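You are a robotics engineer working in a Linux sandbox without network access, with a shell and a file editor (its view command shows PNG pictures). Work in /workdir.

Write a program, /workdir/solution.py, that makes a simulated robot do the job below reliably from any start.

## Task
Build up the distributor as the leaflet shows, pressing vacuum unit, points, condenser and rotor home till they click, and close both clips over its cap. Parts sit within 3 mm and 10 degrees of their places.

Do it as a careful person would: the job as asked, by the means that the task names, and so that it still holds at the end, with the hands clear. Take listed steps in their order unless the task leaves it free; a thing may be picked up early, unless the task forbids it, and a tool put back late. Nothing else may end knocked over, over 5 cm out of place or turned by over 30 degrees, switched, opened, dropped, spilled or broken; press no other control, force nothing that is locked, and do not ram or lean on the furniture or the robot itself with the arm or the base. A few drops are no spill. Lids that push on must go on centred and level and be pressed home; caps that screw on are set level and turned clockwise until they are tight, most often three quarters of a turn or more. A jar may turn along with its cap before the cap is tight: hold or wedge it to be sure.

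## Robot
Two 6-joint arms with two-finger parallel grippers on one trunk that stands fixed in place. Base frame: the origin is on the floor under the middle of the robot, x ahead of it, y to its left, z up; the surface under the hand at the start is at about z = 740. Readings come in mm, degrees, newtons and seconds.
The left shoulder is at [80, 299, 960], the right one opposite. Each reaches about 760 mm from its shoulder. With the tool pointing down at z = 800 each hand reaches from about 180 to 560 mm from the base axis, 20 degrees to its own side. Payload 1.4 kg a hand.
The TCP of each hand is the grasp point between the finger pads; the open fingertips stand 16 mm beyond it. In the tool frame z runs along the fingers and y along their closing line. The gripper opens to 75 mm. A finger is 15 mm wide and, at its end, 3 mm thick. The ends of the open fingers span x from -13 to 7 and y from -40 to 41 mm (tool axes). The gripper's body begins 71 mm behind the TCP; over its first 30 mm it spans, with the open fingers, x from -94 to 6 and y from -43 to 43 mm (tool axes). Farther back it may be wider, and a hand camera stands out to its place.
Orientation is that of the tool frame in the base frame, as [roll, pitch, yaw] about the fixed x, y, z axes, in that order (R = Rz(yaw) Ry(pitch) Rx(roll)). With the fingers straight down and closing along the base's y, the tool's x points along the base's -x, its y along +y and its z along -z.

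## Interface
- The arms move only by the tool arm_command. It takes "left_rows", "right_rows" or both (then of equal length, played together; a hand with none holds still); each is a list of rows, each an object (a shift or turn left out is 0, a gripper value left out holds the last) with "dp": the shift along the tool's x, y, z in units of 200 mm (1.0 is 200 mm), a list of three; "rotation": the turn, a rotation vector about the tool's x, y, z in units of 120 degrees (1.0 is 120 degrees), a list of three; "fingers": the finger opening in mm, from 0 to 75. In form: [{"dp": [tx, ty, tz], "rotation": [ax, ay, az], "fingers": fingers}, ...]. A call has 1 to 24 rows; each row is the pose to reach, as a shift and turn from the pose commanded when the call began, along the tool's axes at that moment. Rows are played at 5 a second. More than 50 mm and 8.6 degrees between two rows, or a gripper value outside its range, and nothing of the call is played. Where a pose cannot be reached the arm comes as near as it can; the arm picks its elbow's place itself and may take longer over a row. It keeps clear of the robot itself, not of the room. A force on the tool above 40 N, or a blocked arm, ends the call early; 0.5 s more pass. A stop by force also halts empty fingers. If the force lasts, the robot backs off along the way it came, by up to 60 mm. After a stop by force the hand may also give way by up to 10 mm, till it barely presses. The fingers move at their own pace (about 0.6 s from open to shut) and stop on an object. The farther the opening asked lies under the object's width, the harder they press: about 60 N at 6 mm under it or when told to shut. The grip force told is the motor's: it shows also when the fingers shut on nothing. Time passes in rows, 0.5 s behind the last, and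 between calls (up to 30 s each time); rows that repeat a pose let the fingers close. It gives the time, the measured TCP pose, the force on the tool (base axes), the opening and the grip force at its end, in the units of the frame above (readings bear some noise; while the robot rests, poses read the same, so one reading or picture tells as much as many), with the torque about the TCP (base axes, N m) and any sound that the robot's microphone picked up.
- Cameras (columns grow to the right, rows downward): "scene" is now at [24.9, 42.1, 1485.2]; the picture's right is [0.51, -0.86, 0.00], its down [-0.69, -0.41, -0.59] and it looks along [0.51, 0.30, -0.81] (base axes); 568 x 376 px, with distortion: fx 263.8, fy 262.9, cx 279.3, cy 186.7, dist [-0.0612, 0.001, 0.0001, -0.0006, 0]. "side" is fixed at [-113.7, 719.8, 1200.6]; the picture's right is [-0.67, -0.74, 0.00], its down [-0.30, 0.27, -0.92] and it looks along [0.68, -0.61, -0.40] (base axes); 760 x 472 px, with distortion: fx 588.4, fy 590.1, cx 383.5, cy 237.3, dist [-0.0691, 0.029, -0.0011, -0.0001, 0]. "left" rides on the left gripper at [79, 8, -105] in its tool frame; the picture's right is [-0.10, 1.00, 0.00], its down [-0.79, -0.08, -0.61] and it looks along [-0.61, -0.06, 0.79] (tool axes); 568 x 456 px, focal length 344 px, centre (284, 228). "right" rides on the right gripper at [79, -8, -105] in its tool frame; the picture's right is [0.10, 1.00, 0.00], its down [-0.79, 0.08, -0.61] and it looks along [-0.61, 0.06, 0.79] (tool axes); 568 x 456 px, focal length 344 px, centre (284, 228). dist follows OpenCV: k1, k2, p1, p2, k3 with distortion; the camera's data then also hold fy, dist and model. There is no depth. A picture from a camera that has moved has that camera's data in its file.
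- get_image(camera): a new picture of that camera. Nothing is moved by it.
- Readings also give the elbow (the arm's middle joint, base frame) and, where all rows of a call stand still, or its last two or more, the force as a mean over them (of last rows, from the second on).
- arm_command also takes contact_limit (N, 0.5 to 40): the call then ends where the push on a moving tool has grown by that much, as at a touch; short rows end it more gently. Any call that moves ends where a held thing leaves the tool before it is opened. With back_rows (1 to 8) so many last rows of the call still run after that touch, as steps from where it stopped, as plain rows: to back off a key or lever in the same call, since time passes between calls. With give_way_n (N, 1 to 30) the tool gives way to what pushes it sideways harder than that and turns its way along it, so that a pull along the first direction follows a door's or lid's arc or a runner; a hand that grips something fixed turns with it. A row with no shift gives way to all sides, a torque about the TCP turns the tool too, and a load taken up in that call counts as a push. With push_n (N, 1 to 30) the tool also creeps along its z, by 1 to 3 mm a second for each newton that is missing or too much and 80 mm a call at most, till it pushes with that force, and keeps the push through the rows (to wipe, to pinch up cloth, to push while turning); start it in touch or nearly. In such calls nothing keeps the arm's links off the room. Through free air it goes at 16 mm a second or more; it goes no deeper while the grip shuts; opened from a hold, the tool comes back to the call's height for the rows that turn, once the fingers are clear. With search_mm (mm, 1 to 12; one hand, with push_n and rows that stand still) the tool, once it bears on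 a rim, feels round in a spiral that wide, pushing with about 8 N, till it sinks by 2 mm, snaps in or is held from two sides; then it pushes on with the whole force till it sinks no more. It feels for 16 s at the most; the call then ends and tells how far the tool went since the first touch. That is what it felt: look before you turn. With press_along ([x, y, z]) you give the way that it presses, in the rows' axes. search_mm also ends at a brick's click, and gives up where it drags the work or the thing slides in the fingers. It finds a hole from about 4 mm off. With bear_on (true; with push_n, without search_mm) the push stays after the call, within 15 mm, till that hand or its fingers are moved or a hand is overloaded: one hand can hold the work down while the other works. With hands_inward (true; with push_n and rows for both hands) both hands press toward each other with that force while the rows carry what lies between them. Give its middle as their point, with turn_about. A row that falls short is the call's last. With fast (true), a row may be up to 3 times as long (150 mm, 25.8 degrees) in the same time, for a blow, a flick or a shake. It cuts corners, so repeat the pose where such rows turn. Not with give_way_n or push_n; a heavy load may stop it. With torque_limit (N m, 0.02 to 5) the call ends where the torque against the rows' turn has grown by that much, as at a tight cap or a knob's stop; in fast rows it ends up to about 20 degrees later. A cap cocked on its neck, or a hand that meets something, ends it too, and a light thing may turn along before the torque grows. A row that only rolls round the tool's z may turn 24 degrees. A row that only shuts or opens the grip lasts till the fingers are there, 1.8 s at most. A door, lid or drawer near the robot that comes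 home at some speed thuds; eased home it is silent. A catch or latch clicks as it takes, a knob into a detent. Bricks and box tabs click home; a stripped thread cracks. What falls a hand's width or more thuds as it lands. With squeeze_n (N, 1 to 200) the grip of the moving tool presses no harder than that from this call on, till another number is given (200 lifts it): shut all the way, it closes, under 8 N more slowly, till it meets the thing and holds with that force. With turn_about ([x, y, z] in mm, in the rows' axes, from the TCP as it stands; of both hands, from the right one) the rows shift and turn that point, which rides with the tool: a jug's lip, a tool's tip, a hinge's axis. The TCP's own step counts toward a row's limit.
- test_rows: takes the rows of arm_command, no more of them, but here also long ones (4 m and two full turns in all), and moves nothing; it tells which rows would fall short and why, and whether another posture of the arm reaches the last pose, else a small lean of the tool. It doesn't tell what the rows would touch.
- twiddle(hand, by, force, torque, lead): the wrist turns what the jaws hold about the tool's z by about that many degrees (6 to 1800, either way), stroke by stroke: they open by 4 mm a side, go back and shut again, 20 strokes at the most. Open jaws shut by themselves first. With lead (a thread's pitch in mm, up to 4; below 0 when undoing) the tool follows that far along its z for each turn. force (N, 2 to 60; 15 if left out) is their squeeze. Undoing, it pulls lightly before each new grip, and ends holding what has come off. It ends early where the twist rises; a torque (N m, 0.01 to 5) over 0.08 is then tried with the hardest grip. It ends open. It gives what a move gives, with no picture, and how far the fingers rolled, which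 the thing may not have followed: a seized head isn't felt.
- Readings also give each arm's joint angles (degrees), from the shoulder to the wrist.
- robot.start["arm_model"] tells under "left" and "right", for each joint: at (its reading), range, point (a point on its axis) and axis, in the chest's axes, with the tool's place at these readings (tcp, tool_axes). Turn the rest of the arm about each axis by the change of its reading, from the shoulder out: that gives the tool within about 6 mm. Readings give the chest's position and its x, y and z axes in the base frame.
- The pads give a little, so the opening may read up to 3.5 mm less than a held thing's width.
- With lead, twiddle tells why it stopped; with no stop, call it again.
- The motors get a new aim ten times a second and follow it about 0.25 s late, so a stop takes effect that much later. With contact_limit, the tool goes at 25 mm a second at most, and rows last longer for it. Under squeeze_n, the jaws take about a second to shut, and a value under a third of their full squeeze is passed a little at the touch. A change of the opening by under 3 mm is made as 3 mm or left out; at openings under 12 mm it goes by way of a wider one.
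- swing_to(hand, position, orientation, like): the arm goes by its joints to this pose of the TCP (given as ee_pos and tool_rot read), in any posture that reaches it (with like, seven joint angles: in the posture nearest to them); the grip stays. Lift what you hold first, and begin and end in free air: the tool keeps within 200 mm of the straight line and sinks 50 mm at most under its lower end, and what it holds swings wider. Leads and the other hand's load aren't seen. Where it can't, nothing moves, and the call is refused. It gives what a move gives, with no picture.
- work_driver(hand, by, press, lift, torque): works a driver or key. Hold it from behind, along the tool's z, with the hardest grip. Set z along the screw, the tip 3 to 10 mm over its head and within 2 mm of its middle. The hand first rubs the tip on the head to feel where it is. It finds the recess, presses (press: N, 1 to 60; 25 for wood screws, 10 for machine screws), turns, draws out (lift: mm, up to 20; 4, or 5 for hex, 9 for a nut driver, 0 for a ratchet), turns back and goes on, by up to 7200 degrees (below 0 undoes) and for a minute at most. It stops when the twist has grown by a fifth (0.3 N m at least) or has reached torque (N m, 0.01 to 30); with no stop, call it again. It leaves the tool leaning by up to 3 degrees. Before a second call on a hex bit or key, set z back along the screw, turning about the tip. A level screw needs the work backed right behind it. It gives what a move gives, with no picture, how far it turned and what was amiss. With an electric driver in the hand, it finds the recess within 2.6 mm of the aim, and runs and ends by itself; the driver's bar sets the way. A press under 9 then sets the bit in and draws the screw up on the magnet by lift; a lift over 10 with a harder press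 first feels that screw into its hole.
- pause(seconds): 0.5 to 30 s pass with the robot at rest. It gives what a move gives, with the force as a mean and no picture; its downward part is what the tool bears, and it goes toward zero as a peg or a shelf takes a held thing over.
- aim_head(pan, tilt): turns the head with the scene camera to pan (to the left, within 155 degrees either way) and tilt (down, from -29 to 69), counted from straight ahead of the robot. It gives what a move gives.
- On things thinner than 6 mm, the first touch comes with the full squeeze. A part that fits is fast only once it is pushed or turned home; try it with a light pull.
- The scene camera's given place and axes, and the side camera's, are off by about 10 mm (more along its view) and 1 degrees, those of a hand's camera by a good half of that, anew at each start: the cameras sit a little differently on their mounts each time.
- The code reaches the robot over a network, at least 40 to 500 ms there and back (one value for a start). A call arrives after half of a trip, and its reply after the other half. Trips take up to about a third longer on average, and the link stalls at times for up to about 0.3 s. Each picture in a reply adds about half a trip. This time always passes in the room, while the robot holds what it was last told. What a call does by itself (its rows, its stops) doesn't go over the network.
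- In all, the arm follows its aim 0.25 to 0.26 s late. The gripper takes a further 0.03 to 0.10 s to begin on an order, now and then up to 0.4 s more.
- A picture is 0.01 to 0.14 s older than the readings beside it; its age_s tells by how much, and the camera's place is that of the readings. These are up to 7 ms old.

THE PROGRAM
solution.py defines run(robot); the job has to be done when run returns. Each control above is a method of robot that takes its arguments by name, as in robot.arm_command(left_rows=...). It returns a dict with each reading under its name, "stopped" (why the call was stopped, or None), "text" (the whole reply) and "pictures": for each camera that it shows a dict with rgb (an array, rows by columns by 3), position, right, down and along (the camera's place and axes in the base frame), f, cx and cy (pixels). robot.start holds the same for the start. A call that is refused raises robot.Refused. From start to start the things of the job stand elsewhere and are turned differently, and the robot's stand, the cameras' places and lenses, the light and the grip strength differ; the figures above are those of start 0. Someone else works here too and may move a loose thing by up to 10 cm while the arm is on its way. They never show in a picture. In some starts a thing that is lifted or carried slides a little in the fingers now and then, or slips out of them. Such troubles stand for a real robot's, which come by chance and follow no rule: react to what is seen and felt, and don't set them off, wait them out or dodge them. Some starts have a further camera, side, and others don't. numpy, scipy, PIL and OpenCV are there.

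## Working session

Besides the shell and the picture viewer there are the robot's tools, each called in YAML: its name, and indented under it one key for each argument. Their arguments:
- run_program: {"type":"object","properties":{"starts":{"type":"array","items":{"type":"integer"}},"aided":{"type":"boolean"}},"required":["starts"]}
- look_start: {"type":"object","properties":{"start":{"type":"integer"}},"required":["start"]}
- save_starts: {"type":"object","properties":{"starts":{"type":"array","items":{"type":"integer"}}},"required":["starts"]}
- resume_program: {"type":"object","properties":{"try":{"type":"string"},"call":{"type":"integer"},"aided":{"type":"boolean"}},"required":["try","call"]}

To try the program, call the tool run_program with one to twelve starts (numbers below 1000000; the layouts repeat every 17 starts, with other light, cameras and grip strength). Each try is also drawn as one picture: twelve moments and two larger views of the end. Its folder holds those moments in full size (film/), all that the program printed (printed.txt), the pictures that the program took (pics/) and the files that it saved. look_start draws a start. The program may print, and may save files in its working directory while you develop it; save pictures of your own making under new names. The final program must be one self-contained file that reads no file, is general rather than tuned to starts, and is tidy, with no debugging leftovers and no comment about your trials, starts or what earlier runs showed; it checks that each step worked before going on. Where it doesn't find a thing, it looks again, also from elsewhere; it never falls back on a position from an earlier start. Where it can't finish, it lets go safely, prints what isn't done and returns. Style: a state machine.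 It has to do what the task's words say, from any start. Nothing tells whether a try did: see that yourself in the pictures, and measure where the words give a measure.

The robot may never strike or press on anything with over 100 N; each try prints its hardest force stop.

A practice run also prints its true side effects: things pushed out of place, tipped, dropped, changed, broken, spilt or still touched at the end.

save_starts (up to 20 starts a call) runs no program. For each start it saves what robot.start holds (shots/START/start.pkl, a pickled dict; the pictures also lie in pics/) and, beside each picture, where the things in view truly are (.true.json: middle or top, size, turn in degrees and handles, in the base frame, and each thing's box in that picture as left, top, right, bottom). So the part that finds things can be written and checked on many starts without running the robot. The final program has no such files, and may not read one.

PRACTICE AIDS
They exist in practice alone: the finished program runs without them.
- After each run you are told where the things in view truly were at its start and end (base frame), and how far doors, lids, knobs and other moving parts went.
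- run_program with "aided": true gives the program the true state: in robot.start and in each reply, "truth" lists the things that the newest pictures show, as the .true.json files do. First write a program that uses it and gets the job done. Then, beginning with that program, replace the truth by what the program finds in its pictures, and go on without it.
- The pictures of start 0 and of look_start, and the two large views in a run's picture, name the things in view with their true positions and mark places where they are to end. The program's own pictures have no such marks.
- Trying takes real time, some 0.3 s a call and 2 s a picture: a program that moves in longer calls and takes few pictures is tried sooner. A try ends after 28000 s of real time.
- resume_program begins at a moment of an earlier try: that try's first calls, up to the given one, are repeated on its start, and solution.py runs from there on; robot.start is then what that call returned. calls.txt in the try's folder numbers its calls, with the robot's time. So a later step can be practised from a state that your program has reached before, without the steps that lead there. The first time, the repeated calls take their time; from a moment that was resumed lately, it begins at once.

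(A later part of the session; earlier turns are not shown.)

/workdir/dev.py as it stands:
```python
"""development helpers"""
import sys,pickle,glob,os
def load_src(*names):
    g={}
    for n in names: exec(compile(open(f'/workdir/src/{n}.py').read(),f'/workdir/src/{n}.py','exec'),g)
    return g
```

```bash
cd /workdir && cat src/c_fit.py src/z_dev.py; cat mk.sh lg.sh fm.py ck.py; ls runs
```

```text
# ----------------------------------------------------------------------------------------------
# Fitting meshes to pictures
# ----------------------------------------------------------------------------------------------


# Colours against the bench's wood, as logarithms: red over green, blue over green, brightness.
# Each row has a material, its share of that material, the mean and the spread.
SHADES = [
    (BENCH, 0.66, -0.00, 0.02, -0.04, 0.028, 0.039, 0.121),
    (BENCH, 0.34, 0.04, -0.03, -0.34, 0.028, 0.039, 0.229),
    (ALLOY, 0.78, -0.12, 0.20, 0.01, 0.028, 0.039, 0.269),
    (ALLOY, 0.22, -0.01, 0.04, -0.33, 0.028, 0.046, 0.156),
    (BLUE, 0.58, -0.25, 0.42, -0.51, 0.032, 0.039, 0.285),
    (BLUE, 0.42, -0.25, 0.40, -0.70, 0.163, 0.182, 0.460),
    (STEEL, 0.52, -0.11, 0.21, -0.02, 0.028, 0.039, 0.317),
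    (STEEL, 0.29, 0.04, -0.04, -0.45, 0.028, 0.039, 0.194),
    (STEEL, 0.19, -0.03, 0.09, -0.32, 0.028, 0.048, 0.304),
    (STEEL, 0.15, 0.00, 0.08, -1.30, 0.060, 0.080, 0.400),
    (DARK, 0.58, -0.16, 0.26, -0.64, 0.030, 0.039, 0.316),
    (DARK, 0.42, -0.01, 0.06, -1.11, 0.054, 0.088, 0.398),
    (BRASS, 0.43, 0.13, -0.37, -0.55, 0.042, 0.058, 0.160),
    (BRASS, 0.35, 0.04, -0.21, -0.30, 0.043, 0.069, 0.167),
    (BRASS, 0.23, -0.05, -0.05, 0.12, 0.028, 0.077, 0.176),
    (RED, 1.00, 0.54, 0.04, -0.50, 0.190, 0.066, 0.313),
    (ORANGE, 0.60, 0.23, -0.14, -0.23, 0.113, 0.124, 0.198),
    (ORANGE, 0.40, 0.49, -0.32, -0.84, 0.047, 0.068, 0.153),
    (MAROON, 0.69, 0.26, -0.00, -1.07, 0.055, 0.078, 0.208),
    (MAROON, 0.31, 0.09, 0.13, -0.66, 0.083, 0.063, 0.311),
    (BLACK, 0.53, -0.14, 0.25, -1.37, 0.050, 0.053, 0.549),
    (BLACK, 0.47, 0.02, 0.03, -0.86, 0.044, 0.080, 0.481),
    (BEECH, 0.67, 0.08, -0.15, -0.41, 0.040, 0.082, 0.199),
    (BEECH, 0.33, 0.07, -0.16, -0.09, 0.043, 0.085, 0.183),
    (PAPER, 1.00, -0.15, 0.30, 0.24, 0.030, 0.039, 0.121),
]
SHADE_LOW, SHADE_STEP, SHADE_COUNT = np.array([-0.8, -0.9, -2.8]), np.array([0.03, 0.035, 0.1]), (64, 64, 36)


def evidence_table():
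    """For each colour and material: from -1 where the colour speaks against it to 1 where for it."""
    colours = SHADE_LOW + SHADE_STEP * np.indices(SHADE_COUNT).reshape(3, -1).T
    density = np.full((len(colours), PAPER + 1), 0.01)
    for material, share, *numbers in SHADES:
        mean, spread = np.reshape(numbers, (2, 3))
        density[:, material] += share / spread.prod() / (1 + np.sum(((colours - mean) / spread) ** 2, axis=1) / 8) ** 5.5
    odds = density / np.maximum(density[:, :1], density.max(axis=1, keepdims=True) / 12)
    odds[:, BENCH] = density[:, BENCH] / density[:, 1:].max(axis=1)
    return np.clip(np.log(odds) / 2, -1, 1).astype(np.float32)


EVIDENCE = evidence_table()


class Picture:
    """A hand camera's picture with its gradients and colours."""

    def __init__(self, data):
        rgb = np.asarray(data["rgb"], np.uint8)
        self.focal, self.centre = float(data["f"]), np.array([data["cx"], data["cy"]], float) - 0.5
        self.size = np.array(rgb.shape[1::-1])
        axes = np.array([data["right"], data["down"], data["along"]]).T
        self.frame = pose(Rotation.from_matrix(axes).as_matrix(), data["position"])
        self.rgb = cv2.GaussianBlur(rgb.astype(np.float32), (0, 0), 0.6)
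        self.dx = cv2.Scharr(self.rgb, cv2.CV_32F, 1, 0, scale=1 / 32)
        self.dy = cv2.Scharr(self.rgb, cv2.CV_32F, 0, 1, scale=1 / 32)
        self.shades = np.clip(np.rint((self.colours() - SHADE_LOW) / SHADE_STEP), 0, np.array(SHADE_COUNT) - 1)
        self.shades = np.ravel_multi_index(self.shades.astype(int).transpose(2, 0, 1), SHADE_COUNT)

    def colours(self):
        some = self.rgb[::4, ::4].reshape(-1, 3) + 1
        red, blue = some[:, 0] / some[:, 1], some[:, 2] / some[:, 1]
        wood = some[(red > 1.05) & (red < 1.45) & (blue > 0.5) & (blue < 0.88) & (some[:, 1] > 60)]
        usual = np.array([180, 150, 105])
        logs = np.log(self.rgb * (usual / np.median(np.vstack([wood, usual]), axis=0)) + 8) - np.log(usual + 8)
        return logs @ np.array([[1, 0, 1 / 3], [-1, -1, 1 / 3], [0, 1, 1 / 3]])

    def evidence(self, pixels, materials):
        """How much the colours at the pixels speak for the materials."""
        x, y = np.moveaxis(np.clip(np.rint(pixels), 0, self.size - 1).astype(int), -1, 0)
        return EVIDENCE[self.shades[y, x], materials]

    def project(self, points):
        """Pixels of points in the camera's axes."""
        return points[..., :2] / np.maximum(points[..., 2:], 1.0) * self.focal + self.centre

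    def rays(self, pixels):
        flat = (np.asarray(pixels, float) - self.centre) / self.focal
        return np.concatenate([flat, np.ones_like(flat[..., :1])], axis=-1)

    def holds(self, pixels, border=3):
        return np.all((pixels >= border) & (pixels <= self.size - 1 - border), axis=-1)

    def edge_strength(self, pixels, normals):
        """How clearly an edge runs through the pixels (n x m x 2) across the normals (n x 2)."""
        dx, dy = sample(self.dx, pixels), sample(self.dy, pixels)
        nx, ny = normals[:, 0, None, None], normals[:, 1, None, None]
        across = np.sqrt(np.mean((dx * nx + dy * ny) ** 2, axis=2))
        along = np.sqrt(np.mean((dx * ny - dy * nx) ** 2, axis=2))
        level = sample(self.rgb, pixels).mean(axis=2)
        return np.maximum(across - along, 0) / (0.035 * level + 2.5)


def sample(image, pixels):
    pixels = np.asarray(pixels, np.float32)
    return cv2.remap(image, pixels[..., 0], pixels[..., 1], cv2.INTER_LINEAR, borderMode=cv2.BORDER_REPLICATE)


class Scenery:
    """The triangles that face a camera, ready to be hit by its rays."""

    def __init__(self, picture, bodies):
        corners, normals, owner, material = [], [], [], []
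        for index, (mesh, frame) in enumerate(bodies):
            triangles = carry(frame, mesh.points)[mesh.faces]
            turned = mesh.normals @ frame[:3, :3].T
            keep = (np.sum(turned * triangles[:, 0], axis=1) < -1e-3) & (triangles[:, :, 2].min(axis=1) > 5)
            corners.append(triangles[keep])
            normals.append(turned[keep])
            material.append(mesh.material[keep])
            owner.append(np.full(keep.sum(), index))
        corners, normals = np.vstack(corners), np.vstack(normals)
        self.picture = picture
        self.normals = np.vstack([normals, np.zeros(3)])
        self.owner, self.material = np.concatenate(owner + [[-1]]), np.concatenate(material + [[-1]])
        pixels = picture.project(corners)
        self.low, self.high = pixels.min(axis=1), pixels.max(axis=1)
        self.walls = np.cross(np.roll(corners, -1, axis=1), corners)
        self.nearness = normals / np.sum(normals * corners[:, 0], axis=1, keepdims=True)

    def hit(self, pixels):
        """The nearest triangle at each pixel (-1 for none), its depth, and whether the first body is there."""
        face, depth, first = np.full(len(pixels), -1), np.full(len(pixels), 1e5), np.zeros(len(pixels), bool)
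        rays = self.picture.rays(pixels)
        tiles = np.floor(pixels / 48).astype(int) @ [1, 1000]
        for tile in np.unique(tiles):
            these = np.nonzero(tiles == tile)[0]
            near = np.nonzero(np.all((self.high >= pixels[these].min(axis=0))
                                     & (self.low <= pixels[these].max(axis=0)), axis=1))[0]
            if len(near):
                ray = rays[these]
                inside = (ray @ self.walls[near, 0].T >= 0) & (ray @ self.walls[near, 1].T >= 0)
                nearness = (ray @ self.nearness[near].T) * (inside & (ray @ self.walls[near, 2].T >= 0))
                best = nearness.max(axis=1)
                face[these] = np.where(best > 0, near[nearness.argmax(axis=1)], -1)
                depth[these] = 1 / np.maximum(best, 1e-5)
                first[these] = np.any(nearness[:, self.owner[near] == 0] > 0, axis=1)
        return face, depth, first


class Outline:
    """Points on the edges of a mesh that a picture ought to show."""

    def __init__(self, picture, mesh, frame, others=(), spacing=3.0):
        points = carry(frame, mesh.points)
        facing = np.sum(mesh.normals @ frame[:3, :3].T * points[mesh.faces[:, 0]], axis=1) < 0
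        fronts = facing[mesh.edge_faces].sum(axis=1)
        edges = mesh.edges[(fronts == 1) | (mesh.sharp & (fronts == 2))]
        edges = edges[points[edges, 2].min(axis=1) > 20]
        span = picture.project(points[edges[:, 1]]) - picture.project(points[edges[:, 0]])
        length = np.linalg.norm(span, axis=1) + 1e-9
        count = np.clip(np.ceil(length / spacing), 1, 200).astype(int)
        which = np.repeat(np.arange(len(edges)), count)
        share = ((np.arange(len(which)) - (np.cumsum(count) - count)[which] + 0.5) / count[which])[:, None]
        local = mesh.points[edges[which, 0]] * (1 - share) + mesh.points[edges[which, 1]] * share
        seen = carry(frame, local)
        pixels = picture.project(seen)
        normals = (span[:, ::-1] * [1, -1] / length[:, None])[which]
        scenery = Scenery(picture, [(mesh, frame), *others])
        face, depth, _ = scenery.hit(np.vstack([pixels, pixels + 0.4 * normals, pixels - 0.4 * normals]))
        (_, one, two), (middle, first, second) = face.reshape(3, -1), depth.reshape(3, -1)
        differ = ((scenery.material[one] != scenery.material[two]) | (np.abs(first - second) > 4)
                  | (np.sum(scenery.normals[one] * scenery.normals[two], axis=1) < cos(25)))
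        own = (scenery.owner[one] == 0) | (scenery.owner[two] == 0)
        keep = differ & own & (middle > seen[:, 2] - 0.3) & picture.holds(pixels)
        self.local, self.pixels, self.normals = local[keep], pixels[keep], normals[keep]
        self.length = (length / count)[which][keep]
        self.sides = np.stack([scenery.material[one], scenery.material[two]], 1)[keep]


def pixel_slopes(picture, frame, local, normals):
    """How far edge points move across their edges for each of the six numbers of a step."""
    seen = carry(frame, local)
    across = np.column_stack([normals, -np.sum(normals * seen[:, :2], axis=1) / seen[:, 2]])
    across = (across * picture.focal / seen[:, 2:]) @ frame[:3, :3]
    return np.hstack([across, np.cross(local, across) * DEG])


def edge_peaks(picture, outline, reach):
    """The places and clearness of the edges that lie across each outline point."""
    offsets = np.arange(-reach - 0.5, reach + 0.75, 0.5)
    strength = picture.edge_strength(outline.pixels[:, None] + offsets[None, :, None] * outline.normals[:, None],
                                     outline.normals)
    strength = cv2.GaussianBlur(strength, (3, 1), 0)
    before, here, after = strength[:, :-2], strength[:, 1:-1], strength[:, 2:]
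    peak = (here > before) & (here >= after)
    places = offsets[1:-1] + 0.25 * (after - before) / np.maximum(2 * here - before - after, 1e-6) * peak
    return places, peak * here ** 2 / (here ** 2 + 0.6)


def match_edges(places, clearness, moved, width):
    """Each point's distance to its likeliest edge and the trust in that edge."""
    odds = clearness * np.exp(-0.5 * ((places - moved[:, None]) / width) ** 2)
    total = odds.sum(axis=1) + 1e-9
    return (odds * places).sum(axis=1) / total - moved, total / (total + 0.35)


class Painting:
    """The materials that a picture ought to show on a mesh, and the bench close round it."""

    def __init__(self, picture, mesh, frame, others=(), count=500):
        corners = picture.project(carry(frame, mesh.points))
        low, high = corners.min(axis=0), corners.max(axis=0)
        pace = max(math.sqrt(np.prod(high - low) / count), 1.0)
        grid = np.stack(np.meshgrid(*[np.arange(a - 2 * pace, b + 2 * pace, pace)
                                      for a, b in zip(low, high)]), axis=-1)
        pixels = grid.reshape(-1, 2)
        scenery = Scenery(picture, [(mesh, frame), *others])
        face, _, whole = scenery.hit(pixels)
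        own, inside = scenery.owner[face] == 0, picture.holds(pixels, 0)
        near = cv2.dilate(own.reshape(grid.shape[:2]).astype(np.uint8), np.ones((5, 5), np.uint8)).ravel() > 0
        keep = inside & (own | (near & (face < 0)))
        self.pixels, self.own = pixels[keep], own[keep]
        self.materials = np.where(own, scenery.material[face], BENCH)[keep]
        self.shown = self.own.sum() / max(whole.sum(), 1)

    def agreement(self, picture, offsets=np.zeros((1, 2))):
        """How well the picture's colours agree, at most 1, with the painting moved by each offset."""
        weights = np.where(self.own, 0.65 / max(self.own.sum(), 1), 0.35 / max((~self.own).sum(), 1))
        return picture.evidence(self.pixels + offsets[:, None], self.materials) @ weights / max(weights.sum(), 0.1)


class Fit:
    """A mesh laid on a picture, starting from a guess in the camera's axes and its covariance."""

    def __init__(self, picture, mesh, guess, doubt, others=()):
        self.picture, self.mesh, self.guess, self.doubt, self.others = picture, mesh, guess, doubt, others
        self.frame, self.grip, self.support, self.colour, self.shown = guess, np.zeros((6, 6)), 0.0, -1.0, 0.0

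    @property
    def score(self):
        return self.support + 0.5 * self.colour

    @property
    def plausible(self):
        return self.support > 0.3 and self.score > 0.44

    @property
    def convincing(self):
        return self.support > 0.36 and self.score > 0.68 and self.shown > 0.7

    def slide(self):
        """Moves the mesh across the picture to where the colours agree best."""
        slopes = pixel_slopes(self.picture, self.frame, np.tile(self.mesh.middle, (2, 1)), np.eye(2))
        spread = slopes @ self.doubt @ slopes.T + 0.1 * np.eye(2)
        reach = np.minimum(3 * np.sqrt(np.diag(spread)), 70)
        painting = Painting(self.picture, self.mesh, self.frame, self.others)
        best = np.zeros(2)
        for span in (reach, reach / 6):
            offsets = best + np.stack(np.meshgrid(*np.linspace(-span, span, 15).T), axis=-1).reshape(-1, 2)
            agreement = painting.agreement(self.picture, offsets)
            index = np.argmax(agreement - 0.004 * np.sum(offsets @ np.linalg.inv(spread) * offsets, axis=1))
            best, self.colour, self.shown = offsets[index], float(agreement[index]), painting.shown
        self.frame = self.frame @ step_pose(self.doubt @ slopes.T @ np.linalg.solve(spread, best))
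        return self

    def turned(self, angle):
        """A new fit that starts from this one, turned about the mesh's z."""
        turn = pose(rz(angle))
        back = adjoint(inv(turn))
        fit = Fit(self.picture, self.mesh, self.guess @ turn, back @ self.doubt @ back.T, self.others)
        fit.frame = self.frame @ turn
        return fit

    def held_back(self):
        """The further step that the edges would have asked for without the guess."""
        pull = np.linalg.solve(self.doubt, step_between(self.guess, self.frame))
        return np.linalg.solve(self.grip + 1e-3 * np.eye(6), pull)

    def outline(self):
        return Outline(self.picture, self.mesh, self.frame, self.others)

    def settle(self, widths=(2.5, 1.6, 1.1, 0.8)):
        """Draws the mesh's edges onto those of the picture. The grip tells how firmly they hold it."""
        prior = np.linalg.inv(self.doubt)
        for width in widths:
            outline = self.outline()
            if len(outline.pixels) < 8:
                self.support = 0.0
                return self
            places, clearness = edge_peaks(self.picture, outline, max(3, 2.5 * width))
            slopes = pixel_slopes(self.picture, self.frame, outline.local, outline.normals)
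            step, so_far = np.zeros(6), step_between(self.guess, self.frame)
            for _ in range(6):
                miss, trust = match_edges(places, clearness, slopes @ step, width)
                weighted = slopes.T * (trust * outline.length / (10 * width ** 2))
                self.grip = weighted @ slopes
                step += np.linalg.solve(self.grip + prior, weighted @ miss - prior @ (step + so_far))
            self.frame = self.frame @ step_pose(step)
            self.support = float(trust @ outline.length / outline.length.sum())
        painting = Painting(self.picture, self.mesh, self.frame, self.others)
        self.colour, self.shown = float(painting.agreement(self.picture)[0]), painting.shown
        return self


class FingerFit(Fit):
    """The fingers laid on the picture of their own camera, by their dark silhouette."""

    def outline(self):
        outline = Outline(self.picture, self.mesh, self.frame, spacing=4)
        keep = (outline.sides.min(axis=1) < 0) & (outline.local[:, 2] > -46)
        vars(outline).update({name: values[keep] for name, values in vars(outline).items()})
        return outline

    def slide(self):
        outline = self.outline()
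        outward = (np.where(outline.sides[:, :1] < 0, 2.5, -2.5) * outline.normals)[:, None]
        shifts = np.array(list(itertools.product(np.arange(-15, 15.1, 1.5), repeat=3)))
        pixels = self.picture.project(carry(self.frame, outline.local[:, None] + shifts))
        light = np.log(self.picture.rgb.mean(axis=2) + 8)
        contrast = np.clip(sample(light, pixels + outward) - sample(light, pixels - outward), -0.3, 0.5)
        self.frame = self.frame @ shift(*shifts[contrast.mean(axis=0).argmax()])
        return self


# ---------------------------------------------------------------- development only
import pickle, sys, os
np.set_printoptions(precision=2, suppress=True, linewidth=200)
LOG = open('log.txt', 'w', buffering=1)
DEV = dict(calls=0, pics=0, truth={}, t=0.0)
def note(*a): print(f"[{DEV['calls']} t{DEV['t']:.0f} p{DEV['pics']}]", *[np.round(x, 2) if isinstance(x, (float, np.ndarray)) else x for x in a], file=LOG)
class Tap:
    def __init__(s, robot): s.r = robot; s.start = robot.start; s.Refused = robot.Refused; s.f = open('tape.pkl', 'wb'); pickle.dump(('start', {}, dict(robot.start)), s.f)
    def __getattr__(s, name):
        def f(**k):
            r = getattr(s.r, name)(**k); DEV['calls'] += 1; DEV['t'] = r.get('t', DEV['t']); DEV['pics'] += name == 'get_image'
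            pickle.dump((name, k, {a: b for a, b in r.items() if a != 'pictures' or name == 'get_image'}), s.f); s.f.flush()
            if 'truth' in r: DEV['truth'] = r['truth']
            if name == 'get_image': DEV['rgb'] = r['pictures'][k['camera']]['rgb']
            if name != 'get_image':
                extra = [l for l in r['text'].split('\n') if not l.startswith(('left', 'right', 't:', 'chest', 'head'))]
                if r['stopped'] or r.get('heard') or 'out of reach' in r['text']: note('TEXT', r['stopped'], r.get('heard'), [l for l in extra if 'reach' in l], [l for l in r['text'].split('\n') if 'out of reach' in l])
            return r
        return f
_pinit = Picture.__init__
def pinit(s, d): _pinit(s, d); s.raw = d['rgb']; s.no = DEV['pics']; s.call = DEV['calls']
Picture.__init__ = pinit
os.makedirs('fits', exist_ok=True); FITS = open('fits.pkl', 'wb')
def shot(fit, label, size=220):
    pic = fit.picture; u = pic.project(carry(fit.frame, fit.mesh.points)); c = (u.min(0) + u.max(0)) / 2; h = (u.max(0) - u.min(0)).max() / 2 * 1.3 + 8; z = size / (2 * h)
    M = np.array([[-z, 0, size / 2 + z * c[0]], [0, -z, size / 2 + z * c[1]]]); im = cv2.warpAffine(np.ascontiguousarray(pic.raw[:, :, ::-1]), M, (size, size), flags=cv2.INTER_CUBIC)
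    for p in fit.outline().pixels[::1 if z > 1.5 else 2]: cv2.circle(im, tuple(np.round((M @ [*p, 1]) * 8).astype(int)), 3, (0, 0, 255), -1, cv2.LINE_AA, 3)
    for k, t in enumerate((f'p{pic.no} {label}', f'{fit.support:.2f} {fit.colour:.2f} {fit.shown:.2f}')):
        cv2.putText(im, t, (2, 12 + 13 * k), 0, .42, (0, 0, 0), 3); cv2.putText(im, t, (2, 12 + 13 * k), 0, .42, (0, 255, 255), 1)
    nm = lambda m: next((k.name for k in KINDS.values() if k.mesh is m), None) or float(m.points[1, 1] * 2 - 4)
    pickle.dump(dict(pic=pic.no, call=pic.call, kind=nm(fit.mesh), frame=fit.frame, others=[(nm(m), f) for m, f in fit.others], label=label, support=fit.support, colour=fit.colour, shown=fit.shown), FITS); FITS.flush()
    DEV['n'] = DEV.get('n', 0) + 1; cv2.imwrite(f"fits/{DEV['n']:03d}_p{pic.no:03d}_{label.replace(' ', '_')}.png", im)
_record = World.record
def record(s, view, thing, fit):
    before = step_between(inv(view.camera) @ thing.frame, fit.frame); _record(s, view, thing, fit); shot(fit, thing.kind.name[:6])
    note('  saw', view.arm.name[0], thing.kind.name, f'{fit.support:.2f} {fit.colour:.2f} {fit.shown:.2f}', 'at', thing.middle, 'miss', before, 'noise', view.noise)
World.record = record

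def noted(s, view, fit):
    shot(fit, 'held'); L = view.arm.load; F = view.arm.mount @ fit.frame
    note('  held', L.kind.name, f'{fit.support:.2f} {fit.colour:.2f} {fit.shown:.2f}', 'vs prior', step_between(np.eye(4), F @ inv(L.prior)), 'open', view.arm.opening)
Job.noted = noted
def truth_of(kind):
    KN = {WEIGHT: 'advance weight', PLATE: 'breaker plate', POINTS: 'breaker points', CONDENSER: 'condenser', CAP: 'distributor cap', SHAFT: 'distributor shaft', ROTOR: 'rotor', VACUUM: 'vacuum unit', CLIP: 'spring clip'}
    T = DEV['truth']; T = T.get('things', []) if isinstance(T, dict) else T
    return [(t['centre'], t.get('yaw'), t.get('tilt')) for t in T if KN[kind] in t['name']]
def miss_of(s): a = s.move.arm; return s.base.frame[:3, :3].T @ (a.tool @ a.load.frame - s.goal)[:3, 3]
_sight = Job.sight
def sight(s):
    _sight(s); a = s.move.arm
    note('  SIGHT miss', miss_of(s), 'rot', step_between(s.goal, a.tool @ a.load.frame)[3:].round(1), 'F', a.force, 'truth', truth_of(s.seat.kind))
Job.sight = sight
_push = Job.push
def push(s, force, out, peaks=(1,)):
    _push(s, force, out, peaks); note('  push', force * max(peaks), 'miss', miss_of(s), 'F', s.move.arm.force, 'clicks', s.link.clicks)
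Job.push = push
_glide = Arm.glide
def glide(s, goal, *a, **k):
    _glide(s, goal, *a, **k); note('    glide', (s.tool - goal)[:3, 3].round(1), 'lag', (s.aim - s.joints - s.burden()))
Arm.glide = glide
KINDS = {k.name: k for k in globals().values() if isinstance(k, Kind)}
def freeze(o, memo):
    import copy
    if id(o) in memo: return memo[id(o)]
    if isinstance(o, Kind): return ('@kind', o.name)
    if isinstance(o, (Tap, Picture, Mesh)): return None
    if isinstance(o, np.ndarray): return None if o.dtype == np.uint8 and o.size > 50000 else o
    if isinstance(o, collections.Counter): return ('@counter', dict(o))
    if isinstance(o, list): r = memo[id(o)] = []; r += [freeze(x, memo) for x in o]; return r
    if isinstance(o, tuple): return tuple(freeze(x, memo) for x in o)
    if isinstance(o, dict): return ('@dict', [(freeze(k, memo), freeze(v, memo)) for k, v in o.items()])
    if globals().get(type(o).__name__) is type(o):
        r = memo[id(o)] = {'@class': type(o).__name__}; r.update({k: freeze(v, memo) for k, v in vars(o).items() if k not in ('readings', 'robot')}); return r
    return o
def thaw(o, memo):
    if id(o) in memo: return memo[id(o)]
    if isinstance(o, list): r = memo[id(o)] = []; r += [thaw(x, memo) for x in o]; return r
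    if isinstance(o, tuple):
        if len(o) == 2 and isinstance(o[0], str) and o[0].startswith('@'):
            return KINDS[o[1]] if o[0] == '@kind' else collections.Counter(o[1]) if o[0] == '@counter' else {thaw(k, memo): thaw(v, memo) for k, v in o[1]}
        return tuple(thaw(x, memo) for x in o)
    if isinstance(o, dict):
        r = memo[id(o)] = object.__new__(globals()[o['@class']]); vars(r).update({k: thaw(v, memo) for k, v in o.items() if k != '@class'}); return r
    return o
os.makedirs('ck', exist_ok=True)
def checkpoint(job, state):
    rd = {k: v for k, v in job.link.readings.items() if k != 'pictures'}
    pickle.dump((freeze(job, {}), state.__name__, {k: DEV[k] for k in ('calls', 'pics')}, rd), open(f"ck/{DEV['calls']}.pkl", 'wb'))
def restore(robot, run, call):
    import glob
    frozen, name, dev, rd = pickle.load(open(glob.glob(f'/workdir/runs/{run}*/ck/{call}.pkl')[0], 'rb')); DEV.update(dev)
    job = thaw(frozen, {}); job.link.robot = robot; job.link.readings = rd
    for k, v in vars(Job(type('R', (), dict(start=rd)))).items(): vars(job).setdefault(k, v)
    for a in job.arms:
        for k, v in vars(Arm(job.link, a.name)).items(): vars(a).setdefault(k, v)
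    return job, getattr(job, 'choose' if name == 'approach' else name)
def describe(job, state):
    m = job.move; txt = ''
    if state.__name__ in ('approach', 'line_up', 'set_down') and m:
        tl = lambda F: round(angle_between((F @ m.grasp.tool)[:3, 2], -UP) * -np.sign((F @ m.grasp.tool)[2, 0]))
        txt = f"{job.part.kind.name} {m.arm.name} tilt {tl(job.part.frame)}/{tl(m.goal)} w{m.grasp.width} cost {m.cost:.1f} final {m.final} from {job.part.middle} to {m.goal[:3, 3]}"
    note('STATE', state.__name__, txt)

def gallery(job, n=5):
    """extra close views of the assembly"""
    used = []
    def worth(arm, joints):
        cam = arm.tool_at(joints) @ arm.mount; d = unit(cam[:3, 3] - point)
        return min([angle_between(d, u) for u in used] + [50]) / 8
    for k in range(n):
        point = carry(job.housing.frame, (-25 if job.step == 1 else 0, 0, 65 if job.step < 3 else 90))
        v = job.look_at(point, 175 if k % 2 == 0 else 210, None, worth) or job.look_at(point, 240, None, worth)
        if v:
            used.append(unit(v.camera[:3, 3] - point))
            for t in [job.housing] + job.seated: job.world.track(v, t)

_track = World.track
def track(s, view, thing):
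    ok = _track(s, view, thing)
    if not ok:
        fit = s.fit(view, thing)
        if fit and fit.slide().shown >= 0.12: fit.settle(); note('  NOT SEEN', thing.kind.name, f'{fit.support:.2f} {fit.colour:.2f} {fit.shown:.2f}'); shot(fit, 'not')
    return ok
World.track = track
#!/bin/bash
# usage: mk.sh UNTIL_STEP [RUN CALL]
cd /workdir; cat > exp/cur.py <<Q
def run(robot):
    import traceback
    tap = Tap(robot); t = time.process_time(); RES = "$2"
    if RES: job, state = restore(tap, RES, "$3")
    else: job = Job(tap); state = job.start
    try:
        while state and job.step < $1:
            describe(job, state); checkpoint(job, state); was = state.__name__; state = state()
            if was == 'check' and "$GALLERY": gallery(job)
        if state: checkpoint(job, state); note('END', state.__name__)
    except Exception: note(traceback.format_exc()); print(traceback.format_exc()[-300:])
    print('step', job.step, 'calls', DEV['calls'], 'pics', DEV['pics'], 'cpu', round(time.process_time() - t))
Q
./build.sh src/z_dev.py exp/cur.py
#!/bin/bash
# lg.sh RUN [pattern to drop]
grep -v "${2:-saw . housing}" /workdir/runs/$1*/log.txt | sed -e 's/  */ /g' -e 's/\[ /[/g' -e 's/ noise.*//' -e 's/ t[0-9]* p/ p/' | cut -c1-190
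"""montage of the fits of a run: fm.py RUN [from] [to] [pattern]"""
from viz import *
d=sorted(glob.glob(f'runs/{sys.argv[1]}*'))[0]; lo=int(sys.argv[2]) if len(sys.argv)>2 else 0; hi=int(sys.argv[3]) if len(sys.argv)>3 else 999; pat=sys.argv[4] if len(sys.argv)>4 else ''
fs=[f for f in sorted(glob.glob(d+'/fits/*.png')) if lo<=int(f.split('_p')[1][:3])<=hi and pat in f]
cv2.imwrite('v/a.png',tile([cv2.imread(f) for f in fs],min(len(fs),7)))
"""load a checkpoint offline: from ck import *; job=load(RUN,CALL)"""
import os,sys,glob
os.makedirs('/tmp/off',exist_ok=True); _cwd=os.getcwd(); os.chdir('/tmp/off')
for _f in sorted(glob.glob('/workdir/src/[a-h]_*.py'))+['/workdir/src/z_dev.py']: exec(compile(open(_f).read(),_f,'exec'),globals())
LOG=sys.stdout
def load(run,call): return restore(None,run,call)[0]
def tape(run):
    f=open(glob.glob(f'/workdir/runs/{run}*/tape.pkl')[0],'rb'); out=[]
    while True:
        try: out.append(pickle.load(f))
        except EOFError: return out
002_start1
003_start0
004_start12
005_start12
006_start12
007_start12
008_start12
009_start12
009_start13
009_start2
009_start4
010_start13
010_start2
010_start4
011_start12
012_start12
013_start12
014_start4
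015_start4
016_start4
017_start4
018_start4
019_start4
020_start4
021_start4
022_start4
```

```bash
cd /workdir && cat src/a_geom.py viz.py; ls runs/022_start4 runs/022_start4/pics | head -40; ls v | head -50
```

```text
import collections
import itertools
import math
import time

import cv2
import numpy as np
from scipy.spatial import cKDTree
from scipy.spatial.transform import Rotation

# ----------------------------------------------------------------------------------------------
# Poses: 4 x 4 matrices, millimetres and degrees
# ----------------------------------------------------------------------------------------------

UP = np.array([0.0, 0.0, 1.0])
DOWN = np.diag([-1.0, 1.0, -1.0])
DEG = math.pi / 180
TABLE = 740.0


def sin(angle):
    return math.sin(angle * DEG)


def cos(angle):
    return math.cos(angle * DEG)


def rx(a):
    return np.array([[1, 0, 0], [0, cos(a), -sin(a)], [0, sin(a), cos(a)]])


def ry(a):
    return np.array([[cos(a), 0, sin(a)], [0, 1, 0], [-sin(a), 0, cos(a)]])


def rz(a):
    return np.array([[cos(a), -sin(a), 0], [sin(a), cos(a), 0], [0, 0, 1]])


def pose(rot=None, at=(0, 0, 0)):
    result = np.eye(4)
    if rot is not None:
        result[:3, :3] = rot
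    result[:3, 3] = at
    return result


def shift(x, y, z):
    return pose(at=(x, y, z))


def inv(frame):
    return pose(frame[:3, :3].T, -frame[:3, :3].T @ frame[:3, 3])


def carry(frame, points):
    return np.asarray(points, float) @ frame[:3, :3].T + frame[:3, 3]


def norm(vector):
    return float(np.linalg.norm(vector))


def unit(vector):
    return np.asarray(vector, float) / max(norm(vector), 1e-12)


def rotvec(rot):
    return cv2.Rodrigues(np.ascontiguousarray(rot[:3, :3]))[0].ravel() / DEG


def rotmat(vector):
    return cv2.Rodrigues(np.asarray(vector, float) * DEG)[0]


def step_pose(step):
    """The pose of six numbers: a shift and a rotation vector."""
    return pose(rotmat(step[3:]), step[:3])


def step_between(start, end):
    """The six numbers that lead from one pose to another, in the axes of the first."""
    delta = inv(start) @ end
    return np.concatenate([delta[:3, 3], rotvec(delta)])


def adjoint(frame):
    """Turns a step in the axes of a frame into the same step in the axes that the frame is given in."""
    rot = frame[:3, :3]
    return np.block([[rot, np.cross(frame[:3, 3], rot.T).T * DEG], [np.zeros((3, 3)), rot]])


def blend(start, end, share):
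    return start @ step_pose(step_between(start, end) * share)


def heading(vector):
    return math.atan2(vector[1], vector[0]) / DEG


def angle_between(a, b):
    return math.acos(np.clip(unit(a) @ unit(b), -1, 1)) / DEG


def wrap(angle, period=360):
    return (angle + period / 2) % period - period / 2


# ----------------------------------------------------------------------------------------------
# Meshes
# ----------------------------------------------------------------------------------------------


class Mesh:
    """Triangles with a material each, and the edges that they share."""

    def __init__(self, *solids):
        starts = np.cumsum([0] + [len(s[0]) for s in solids])
        self.points = np.vstack([s[0] for s in solids])
        faces = np.vstack([s[1] + start for s, start in zip(solids, starts)])
        material = np.concatenate([s[2] for s in solids])
        corners = self.points[faces]
        normals = np.cross(corners[:, 1] - corners[:, 0], corners[:, 2] - corners[:, 0])
        area = np.linalg.norm(normals, axis=1) / 2
        real = area > 1e-6
        self.faces, self.material, self.area = faces[real], material[real], area[real]
        self.normals = normals[real] / (2 * self.area[:, None])
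        sharing = {}
        for index, face in enumerate(self.faces.tolist()):
            for a, b in zip(face, face[1:] + face[:1]):
                sharing.setdefault((min(a, b), max(a, b)), []).append(index)
        table = np.array([[*edge, *both] for edge, both in sharing.items() if len(both) == 2])
        bend = np.sum(self.normals[table[:, 2]] * self.normals[table[:, 3]], axis=1)
        sharp = (bend < cos(28)) | (self.material[table[:, 2]] != self.material[table[:, 3]])
        useful = sharp | (bend < 0.99999)
        self.edges, self.edge_faces, self.sharp = table[useful, :2], table[useful, 2:], sharp[useful]
        self.low, self.high = self.points.min(axis=0), self.points.max(axis=0)
        self.middle = (self.low + self.high) / 2
        self.radius = float(np.linalg.norm(self.points - self.middle, axis=1).max())
        self.clouds = {}

    def cloud(self, pace):
        """Points all over the surface, about so far apart."""
        if pace not in self.clouds:
            random = np.random.default_rng(0)
            count = int(8 * self.area.sum() / pace ** 2)
            corners = self.points[self.faces[random.choice(len(self.area), count, p=self.area / self.area.sum())]]
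            points = np.vstack([self.points, np.einsum("nk,nkj->nj", random.dirichlet([1, 1, 1], count), corners)])
            self.clouds[pace] = points[np.unique(np.floor(points / pace), axis=0, return_index=True)[1]]
        return self.clouds[pace]


def loft(rings, material, caps=True):
    """A skin over rings of points, each counter-clockwise as seen from the next."""
    count = len(rings[0])
    materials = material if isinstance(material, list) else [material] * (len(rings) - 1)
    here = np.arange(count)
    beside = (here + 1) % count
    faces, kinds = [], []
    for level, kind in enumerate(materials):
        a, b = here + level * count, beside + level * count
        faces += [np.stack([a, b, b + count], 1), np.stack([a, b + count, a + count], 1)]
        kinds += [kind] * (2 * count)
    if caps:
        fan = np.stack([np.zeros(count - 2, int), here[1:-1], here[2:]], 1)
        faces += [fan[:, ::-1], fan + (len(rings) - 1) * count]
        kinds += [materials[0]] * (count - 2) + [materials[-1]] * (count - 2)
    return np.vstack(rings).astype(float), np.vstack(faces), np.array(kinds)


def lathe(profile, material, sides=20, caps=True):
    """A solid of revolution about z from (radius, height) pairs."""
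    turn = np.arange(sides) * 2 * math.pi / sides
    return loft([np.stack([r * np.cos(turn), r * np.sin(turn), np.full(sides, z)], 1)
                 for r, z in profile], material, caps)


def rectangle(x0, x1, y0, y1, z):
    return np.array([[x0, y0, z], [x1, y0, z], [x1, y1, z], [x0, y1, z]], float)


def box(x0, x1, y0, y1, z0, z1, material):
    return loft([rectangle(x0, x1, y0, y1, z0), rectangle(x0, x1, y0, y1, z1)], material)


def placed(solid, rot=None, at=(0, 0, 0)):
    return carry(pose(rot, at), solid[0]), solid[1], solid[2]


def flatted(solid, low=-np.inf, high=np.inf):
    """The solid with flats cut at two values of x."""
    points = solid[0].copy()
    points[:, 0] = np.clip(points[:, 0], low, high)
    return points, solid[1], solid[2]


def both_ways(*solids):
    """The solids and their copies after half a turn about z."""
    return [placed(solid, rz(turn)) for turn in (0, 180) for solid in solids]
from dev import *
import cv2,numpy as np
np.set_printoptions(precision=2,suppress=True,linewidth=170)
def crop(rgb,fit,z=None,size=200,label='',outline=True,col=(0,0,255)):
    pic=fit.picture; u=pic.project(fit.mesh.points@fit.frame[:3,:3].T+fit.frame[:3,3]); c=(u.min(0)+u.max(0))/2; h=(u.max(0)-u.min(0)).max()/2*1.25+4; z=size/(2*h)
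    M=np.array([[-z,0,size/2+z*c[0]],[0,-z,size/2+z*c[1]]]); im=cv2.warpAffine(np.ascontiguousarray(rgb[:,:,::-1]),M,(size,size),flags=cv2.INTER_CUBIC)
    if outline:
        for p in fit.outline().pixels: cv2.circle(im,tuple(np.round((M@[*p,1])*8).astype(int)),5,col,-1,cv2.LINE_AA,3)
    for k,t in enumerate(label.split('\n')): cv2.putText(im,t,(2,12+13*k),0,.42,(0,0,0),3); cv2.putText(im,t,(2,12+13*k),0,.42,(0,255,255),1)
    return im
def tile(ims,cols):
    h=max(i.shape[0] for i in ims); w=max(i.shape[1] for i in ims); rows=(len(ims)+cols-1)//cols
    M=np.zeros((rows*h,cols*w,3),np.uint8)
    for k,i in enumerate(ims): M[k//cols*h:k//cols*h+i.shape[0],k%cols*w:k%cols*w+i.shape[1]]=i
    return M
class FakeLink:
    def __init__(s,r): s.readings=r
runs/022_start4:
calls.txt
ck
film
film.png
fits
fits.pkl
log.txt
pics
printed.txt
solution.py
tape.pkl

runs/022_start4/pics:
172_left.json
172_left.png
174_left.json
174_left.png
180_left.json
180_left.png
183_left.json
183_left.png
189_left.json
189_left.png
191_left.json
191_left.png
193_left.json
193_left.png
199_left.json
199_left.png
201_left.json
201_left.png
207_left.json
207_left.png
209_left.json
209_left.png
214_left.json
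214_left.png
216_left.json
216_left.png
a.png
b.png
```

```bash
cd /workdir && ./lg.sh 022 'saw . housing\|saw . plate\|glide' | head -120
```

```text
[136 p43] STATE grip 
[138 p44] saw l points 0.36 0.22 1.00 at [419.5 289.75 746.96] miss [-0.08 0.32 -0.35 0.05 0.03 -0.01]
[143 p45] held points 0.35 0.19 0.98 vs prior [-0.75 -0.15 -0.47 -0.56 1.56 -0.37] open 26.9
[143 p45] STATE convey 
[143 p45] STATE set_down points left tilt 38/-28 w28 cost 3.3 final False from [419.5 289.75 746.96] to [293.87 -6.6 743.05]
[146 p46] held points 0.44 0.31 0.98 vs prior [-0.51 -0.22 -1. -1.03 2.17 -0.12] open 26.9
[149 p46] STATE choose 
[149 p46] STATE approach points left tilt 9/9 w28 cost 2.1 final True from [295.6 -3.61 748.5 ] to [464.99 52.22 818.08]
[151 p47] saw l points 0.43 0.29 1.00 at [295.44 -13.43 748.52] miss [0. -0.01 0.4 -0.09 -0.01 0. ]
[151 p47] STATE choose 
[151 p47] STATE approach points left tilt 9/9 w28 cost 2.1 final True from [295.44 -13.43 748.52] to [464.99 52.22 818.08]
[153 p48] saw l points 0.41 0.28 1.00 at [293.99 -13.8 748.52] miss [-0. -0.01 0.3 -0.07 0.03 -0. ]
[153 p48] STATE grip 
[155 p49] saw l points 0.42 0.31 1.00 at [293.73 -14.21 748.55] miss [-0.01 -0.72 0.43 -0.02 0.01 0.73]
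[160 p50] held points 0.44 0.28 0.97 vs prior [-0.93 -0.06 -0.86 -0.35 2.65 0.14] open 27.0
[160 p50] STATE convey 
[160 p50] STATE set_down points left tilt 11/11 w28 cost 2.7 final False from [293.73 -14.21 748.55] to [295.6 -3.61 740.2 ]
[162 p51] held points 0.42 0.29 0.96 vs prior [-1. 0.06 -0.71 0.24 2.6 0.17] open 27.0
[165 p51] STATE choose 
[165 p51] STATE approach points left tilt 9/9 w28 cost 2.1 final True from [295.6 -3.61 748.5 ] to [464.98 52.22 818.08]
[167 p52] saw l points 0.41 0.28 1.00 at [295.65 -3.87 748.53] miss [-0. -0.01 0.36 -0.08 0.01 0. ]
[167 p52] STATE grip 
[169 p53] saw l points 0.42 0.31 1.00 at [295.56 -3.71 748.53] miss [-0.32 0.19 -0. 0.04 0.05 0.56]
[174 p54] held points 0.38 0.31 0.98 vs prior [-1.8 0.11 -1.12 0.73 1.18 -0.85] open 27.0
[174 p54] STATE convey 
[174 p54] STATE set_down points left tilt 10/10 w28 cost 2.7 final False from [295.56 -3.71 748.53] to [295.6 -3.61 740.2 ]
[176 p55] held points 0.40 0.26 0.98 vs prior [-2.25 -0.18 -1.41 -0.32 1.21 0.89] open 27.0
[179 p55] STATE choose 
[179 p55] STATE approach points left tilt 9/9 w28 cost 2.1 final True from [295.6 -3.61 748.5 ] to [464.98 52.22 818.08]
[181 p56] saw l points 0.41 0.30 1.00 at [295.93 -5.95 748.54] miss [0. -0.01 0.44 -0.07 -0. 0. ]
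[181 p56] STATE grip 
[183 p57] saw l points 0.43 0.33 1.00 at [295.46 -6.21 748.54] miss [-0.57 -0.68 0.21 -0.03 0.05 0.83]
[188 p58] held points 0.39 0.35 0.97 vs prior [-1.41 -0.32 -0.54 -0.35 0.34 1.3 ] open 27.0
[188 p58] STATE convey 
[188 p58] STATE line_up points left tilt 9/10 w28 cost 1.9 final True from [295.46 -6.21 748.54] to [464.98 52.22 818.08]
[191 p59] held points 0.43 0.76 0.97 vs prior [-1.11 0.14 -1.03 0.71 3.07 -0.32] open 27.0
[191 p59] SIGHT miss [0.31 1.84 17.38] rot [2.8 1.3 1.7] F [-2.2 0.4 -0.3] truth [([463.0, 53.0, 844.0], -87.0, 1)]
[191 p59] STATE insert 
[193 p60] held points 0.42 0.73 0.96 vs prior [-1.07 0.02 -1.22 0.25 2.13 0.25] open 27.0
[193 p60] SIGHT miss [-1.41 -1.7 9.62] rot [-0.8 -0.3 -0.7] F [3.8 -1.9 -0.9] truth [([461.0, 50.0, 836.0], -89.0, 3)]
[196 p61] held points 0.42 0.66 0.97 vs prior [-0.68 0.15 -1.35 1.02 -0.51 -0.31] open 27.0
[196 p61] SIGHT miss [1.14 -1.72 3.57] rot [-3.1 0.6 0.6] F [-0.5 0.2 2.6] truth [([464.0, 51.0, 830.0], -88.0, 3)]
[199 p62] held points 0.44 0.71 0.98 vs prior [-1.63 -0.27 -0.95 0.96 2.63 3.35] open 27.0
[199 p62] SIGHT miss [0.45 2.5 9.63] rot [3.5 -0.6 -3.5] F [0.7 0.4 -0.2] truth [([463.0, 54.0, 837.0], -88.0, 1)]
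[204 p63] held points 0.42 0.59 0.98 vs prior [-0.95 0.08 -1.1 -0.25 0.81 -1.72] open 27.0
[204 p63] SIGHT miss [-0.2 -1.86 3.81] rot [-2.1 -0.5 5.2] F [0.1 0. 4.2] truth [([462.0, 50.0, 831.0], -85.0, 4)]
[207 p64] held points 0.42 0.72 0.96 vs prior [-1.15 0. -0.9 0.74 0.77 -0.16] open 27.0
[207 p64] SIGHT miss [-0.17 -0.62 8.66] rot [0.3 0.7 -1.6] F [0.3 -0.9 -0.1] truth [([462.0, 52.0, 836.0], -90.0, 1)]
[212 p65] held points 0.42 0.62 0.98 vs prior [-0.98 -0.06 -0.98 1.24 -1.15 1.08] open 27.0
[212 p65] SIGHT miss [-0.51 -1.97 2.93] rot [-1.9 0.2 -1.3] F [2.5 -1.4 4.7] truth [([462.0, 51.0, 830.0], -88.0, 1)]
[216 p66] held points 0.43 0.73 0.98 vs prior [-1.35 -0.1 -1.14 0.73 2.35 1.88] open 27.0
[216 p66] SIGHT miss [-0.27 1.13 12.5 ] rot [3.4 -0.4 -0.9] F [-5.1 2.9 -0.8] truth [([463.0, 53.0, 839.0], -87.0, 1)]
[221 p67] held points 0.43 0.69 0.95 vs prior [-0.86 0.14 -1.32 1. 0.78 -0.02] open 27.0
[221 p67] SIGHT miss [0.5 0.19 3.4 ] rot [-1.8 0.4 1.7] F [0.5 -0.6 4.3] truth [([463.0, 52.0, 830.0], -86.0, 3)]
[225 p68] held points 0.43 0.74 0.97 vs prior [-1.1 0.06 -0.88 1.15 1.63 0.29] open 27.0
[225 p68] SIGHT miss [-0.22 0.82 12.22] rot [1.1 -0. -0. ] F [0.2 0.6 0.1] truth [([462.0, 53.0, 839.0], -87.0, 2)]
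[230 p69] held points 0.42 0.66 0.98 vs prior [-1.32 -0.13 -0.6 1.46 0.01 0.62] open 27.0
[230 p69] SIGHT miss [-1.13 -2.25 3.06] rot [-2.1 0.2 -0.2] F [0.8 0.5 3.1] truth [([462.0, 50.0, 830.0], -87.0, 3)]
[235 p70] held points 0.43 0.72 0.97 vs prior [-0.81 0.13 -1.43 0.79 1.52 0.04] open 27.0
[235 p70] SIGHT miss [3.22 2.02 12.96] rot [1.5 -0.9 1. ] F [4.6 -2.3 0.2] truth [([465.0, 53.0, 839.0], -87.0, 1)]
[240 p71] held points 0.43 0.70 0.94 vs prior [-1.39 -0.03 -0.73 1.23 1.42 0.84] open 27.0
[240 p71] SIGHT miss [-0.76 -0.01 2.85] rot [-0.1 0.4 -0.7] F [-1. 1.2 3.1] truth [([462.0, 52.0, 830.0], -88.0, 2)]
[240 p71] STATE press 
[242 p71] push 4 miss [-1.41 -0.17 2.53] F [1.8 -0.4 8.3] clicks 1
[243 p71] push 10.0 miss [-1.42 -0.38 2.52] F [2.8 -1.5 7.9] clicks 1
[244 p71] push 14.0 miss [-1.17 0.05 2.3 ] F [-0.6 0. 6.2] clicks 1
[245 p71] push 18.0 miss [-0.93 0.84 2.14] F [-2.5 1.2 6.2] clicks 1
[246 p71] push 22.0 miss [-0.85 0.75 2.38] F [-0.3 0. 7.8] clicks 1
[247 p71] push 26.0 miss [-1.37 0.48 2.68] F [1.1 -0.3 8.7] clicks 1
[248 p71] push 0 miss [-0.99 0.51 3.62] F [-1.9 1.3 0.3] clicks 1
[249 p72] held points 0.43 0.72 0.96 vs prior [-1.37 0.02 -0.92 1.38 1.57 1.31] open 27.0
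[249 p72] SIGHT miss [-1.01 0.7 3.51] rot [0.1 0.3 -0.4] F [-1.9 1.3 0.3] truth [([461.0, 53.0, 830.0], -87.0, 2)]
[251 p72] STATE check 
[253 p73] saw l points 0.46 0.66 0.99 at [464.9 52.15 827.49] miss [-0.1 -0.77 0.69 -3.84 -0.34 -0.8 ]
[255 p74] saw l points 0.39 0.68 1.00 at [464.93 52.75 828.12] miss [0.19 1.07 0.55 3.38 -0.42 0.58]
[259 p75] saw r vacuum unit 0.54 0.75 0.74 at [403.02 26.42 793.85] miss [-0.1 0.2 0.05 -0.46 -0.05 0.06]
[259 p75] saw r points 0.40 0.60 0.97 at [464.83 52.66 828.03] miss [-0.4 -0.18 -0.1 0.04 0.75 -0.4 ]
[261 p76] saw r points 0.46 0.72 0.96 at [464.8 52.79 828.18] miss [0.32 0.6 -0.05 0.31 0.43 0.27]
[264 p77] saw r vacuum unit 0.44 0.76 0.63 at [403.04 26.48 793.99] miss [-0.06 0.5 0.47 0.19 0.03 -0.02]
[264 p77] saw r points 0.37 0.46 0.73 at [464.91 52.73 827.95] miss [0.22 -0.16 -0.48 -0.01 -0.05 -0.12]
[269 p78] saw l vacuum unit 0.41 0.68 0.57 at [403.11 26.45 793.92] miss [0.8 -0.15 -0.38 0.16 0.02 -0.01]
[269 p78] saw l points 0.43 0.34 1.00 at [465. 52.76 827.88] miss [0.38 0. 0.14 -0.78 -0.37 -0.38]
[269 p78] STATE choose 
[269 p78] STATE approach condenser left tilt 27/27 w24 cost 6.6 final True from [514.35 129.65 748.45] to [466.76 1.29 818.32]
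[272 p79] saw l condenser 0.57 0.47 1.00 at [523.56 126.24 748.47] miss [-0. 0. 0.18 0. 0.02 0. ]
[272 p79] STATE choose 
[272 p79] STATE approach condenser left tilt 18/18 w24 cost 6.6 final True from [523.56 126.24 748.47] to [466.77 1.31 818.33]
[274 p80] saw l condenser 0.54 0.52 1.00 at [523.79 126.08 748.48] miss [0. 0. 0.25 0.01 -0.01 -0. ]
[274 p80] STATE grip 
[276 p81] saw l condenser 0.51 0.45 1.00 at [523.64 126.09 748.48] miss [0.79 0.41 0.29 0.05 -0.05 0.11]
[281 p82] held condenser 0.55 0.71 0.98 vs prior [-0.56 -0.18 0.23 -0.32 -0.55 0.79] open 22.7
[281 p82] STATE convey 
[281 p82] STATE line_up condenser left tilt 17/18 w24 cost 0.3 final True from [523.64 126.09 748.48] to [466.77 1.31 818.33]
[284 p83] held condenser 0.52 0.65 0.98 vs prior [-0.14 0.03 0.06 0.56 -0.73 0.37] open 22.7
[284 p83] SIGHT miss [-0.62 0.36 13.31] rot [0.1 -1.4 -0. ] F [0.2 -0.9 0.1] truth [([464.0, 0.0, 840.0], 92.0, 1)]
[284 p83] STATE insert 
[288 p84] held condenser 0.52 0.69 0.98 vs prior [-0.09 -0.28 0.14 -0.55 -0.95 0.95] open 22.7
[288 p84] SIGHT miss [0.18 0.29 10.99] rot [0.2 1.2 -0.2] F [-3.2 1.9 -1.2] truth [([464.0, 0.0, 837.0], 92.0, 1)]
[293 p85] held condenser 0.50 0.59 0.89 vs prior [-0.37 -0.11 -0.25 -0.41 1.56 0.31] open 22.7
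[293 p85] SIGHT miss [-0.16 -0.6 4.39] rot [-2.1 -0.3 0.4] F [0.6 -0.3 3. ] truth [([464.0, -2.0, 830.0], 92.0, 1)]
[296 p86] held condenser 0.53 0.68 0.99 vs prior [-0.4 0.13 0.18 0.41 -0.38 -0.64] open 22.7
[296 p86] SIGHT miss [-0.71 -1.76 11.31] rot [2.1 -1.1 0.6] F [0.8 0. 0.5] truth [([463.0, -2.0, 837.0], 92.0, 2)]
[301 p87] held condenser 0.50 0.68 0.87 vs prior [-0.53 -0.17 0.14 -0.27 0.54 0.61] open 22.7
[301 p87] SIGHT miss [2.42 0.78 4.59] rot [-0.8 1.5 -0.7] F [1.4 -0.4 3.6] truth [([466.0, 1.0, 831.0], 91.0, 1)]
[305 p88] held condenser 0.53 0.70 0.98 vs prior [-0.32 0.11 0.19 0.75 -0.72 0.03] open 22.7
[305 p88] SIGHT miss [-0.86 -1.22 12.08] rot [1.2 -1.2 0.5] F [2.6 -1.4 0.3] truth [([463.0, -1.0, 838.0], 92.0, 0)]
[310 p89] held condenser 0.48 0.60 0.92 vs prior [-0.09 -0.11 -0.14 -0.13 -0.01 0.47] open 22.7
[310 p89] SIGHT miss [2.03 -0.6 4.89] rot [-0.5 1.3 -0.2] F [1.2 -0.5 3.9] truth [([466.0, -1.0, 831.0], 92.0, 1)]
[313 p90] held condenser 0.50 0.69 0.99 vs prior [-0.24 0.1 0.02 0.11 -0.32 -0.76] open 22.7
[313 p90] SIGHT miss [-1.43 -1.37 13.82] rot [0.7 -0.4 0.9] F [4.4 -2.8 -0.6] truth [([463.0, -2.0, 840.0], 92.0, 0)]
[316 p91] held condenser 0.49 0.65 0.85 vs prior [-0.78 -0.14 0.18 -0.04 1.04 0.62] open 22.7
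[316 p91] NOT SEEN housing 0.26 0.67 0.27
[316 p91] SIGHT miss [2.1 0.27 4.85] rot [-1. 0.9 -1.1] F [0.7 -1. 2.8] truth [([466.0, 0.0, 831.0], 91.0, 1)]
[319 p92] held condenser 0.53 0.68 0.98 vs prior [-0.14 0.03 0.08 0.63 -1.37 0.47] open 22.7
[319 p92] SIGHT miss [-0.82 -0.24 10.77] rot [2.5 -0.8 -0. ] F [4. -3.6 -0.5] truth [([463.0, 0.0, 837.0], 92.0, 1)]
[324 p93] held condenser 0.48 0.67 0.87 vs prior [-0.53 -0.22 -0.06 -0.55 1.07 0.71] open 22.7
[324 p93] SIGHT miss [0.71 2.53 4.81] rot [-2.4 1.3 0.3] F [0.1 1.5 3.4] truth [([464.0, 2.0, 831.0], 92.0, 2)]
[327 p94] held condenser 0.49 0.71 0.98 vs prior [-0.53 -0.11 0.28 0.15 -1.26 0.66] open 22.7
[327 p94] SIGHT miss [-1.41 -2.55 13.65] rot [2.3 -0.9 -0.2] F [0.4 -1.2 0. ] truth [([463.0, -2.0, 840.0], 92.0, 1)]
[332 p95] held condenser 0.48 0.65 0.89 vs prior [-0.64 -0.16 0.17 0.1 0.31 0.92] open 22.7
```

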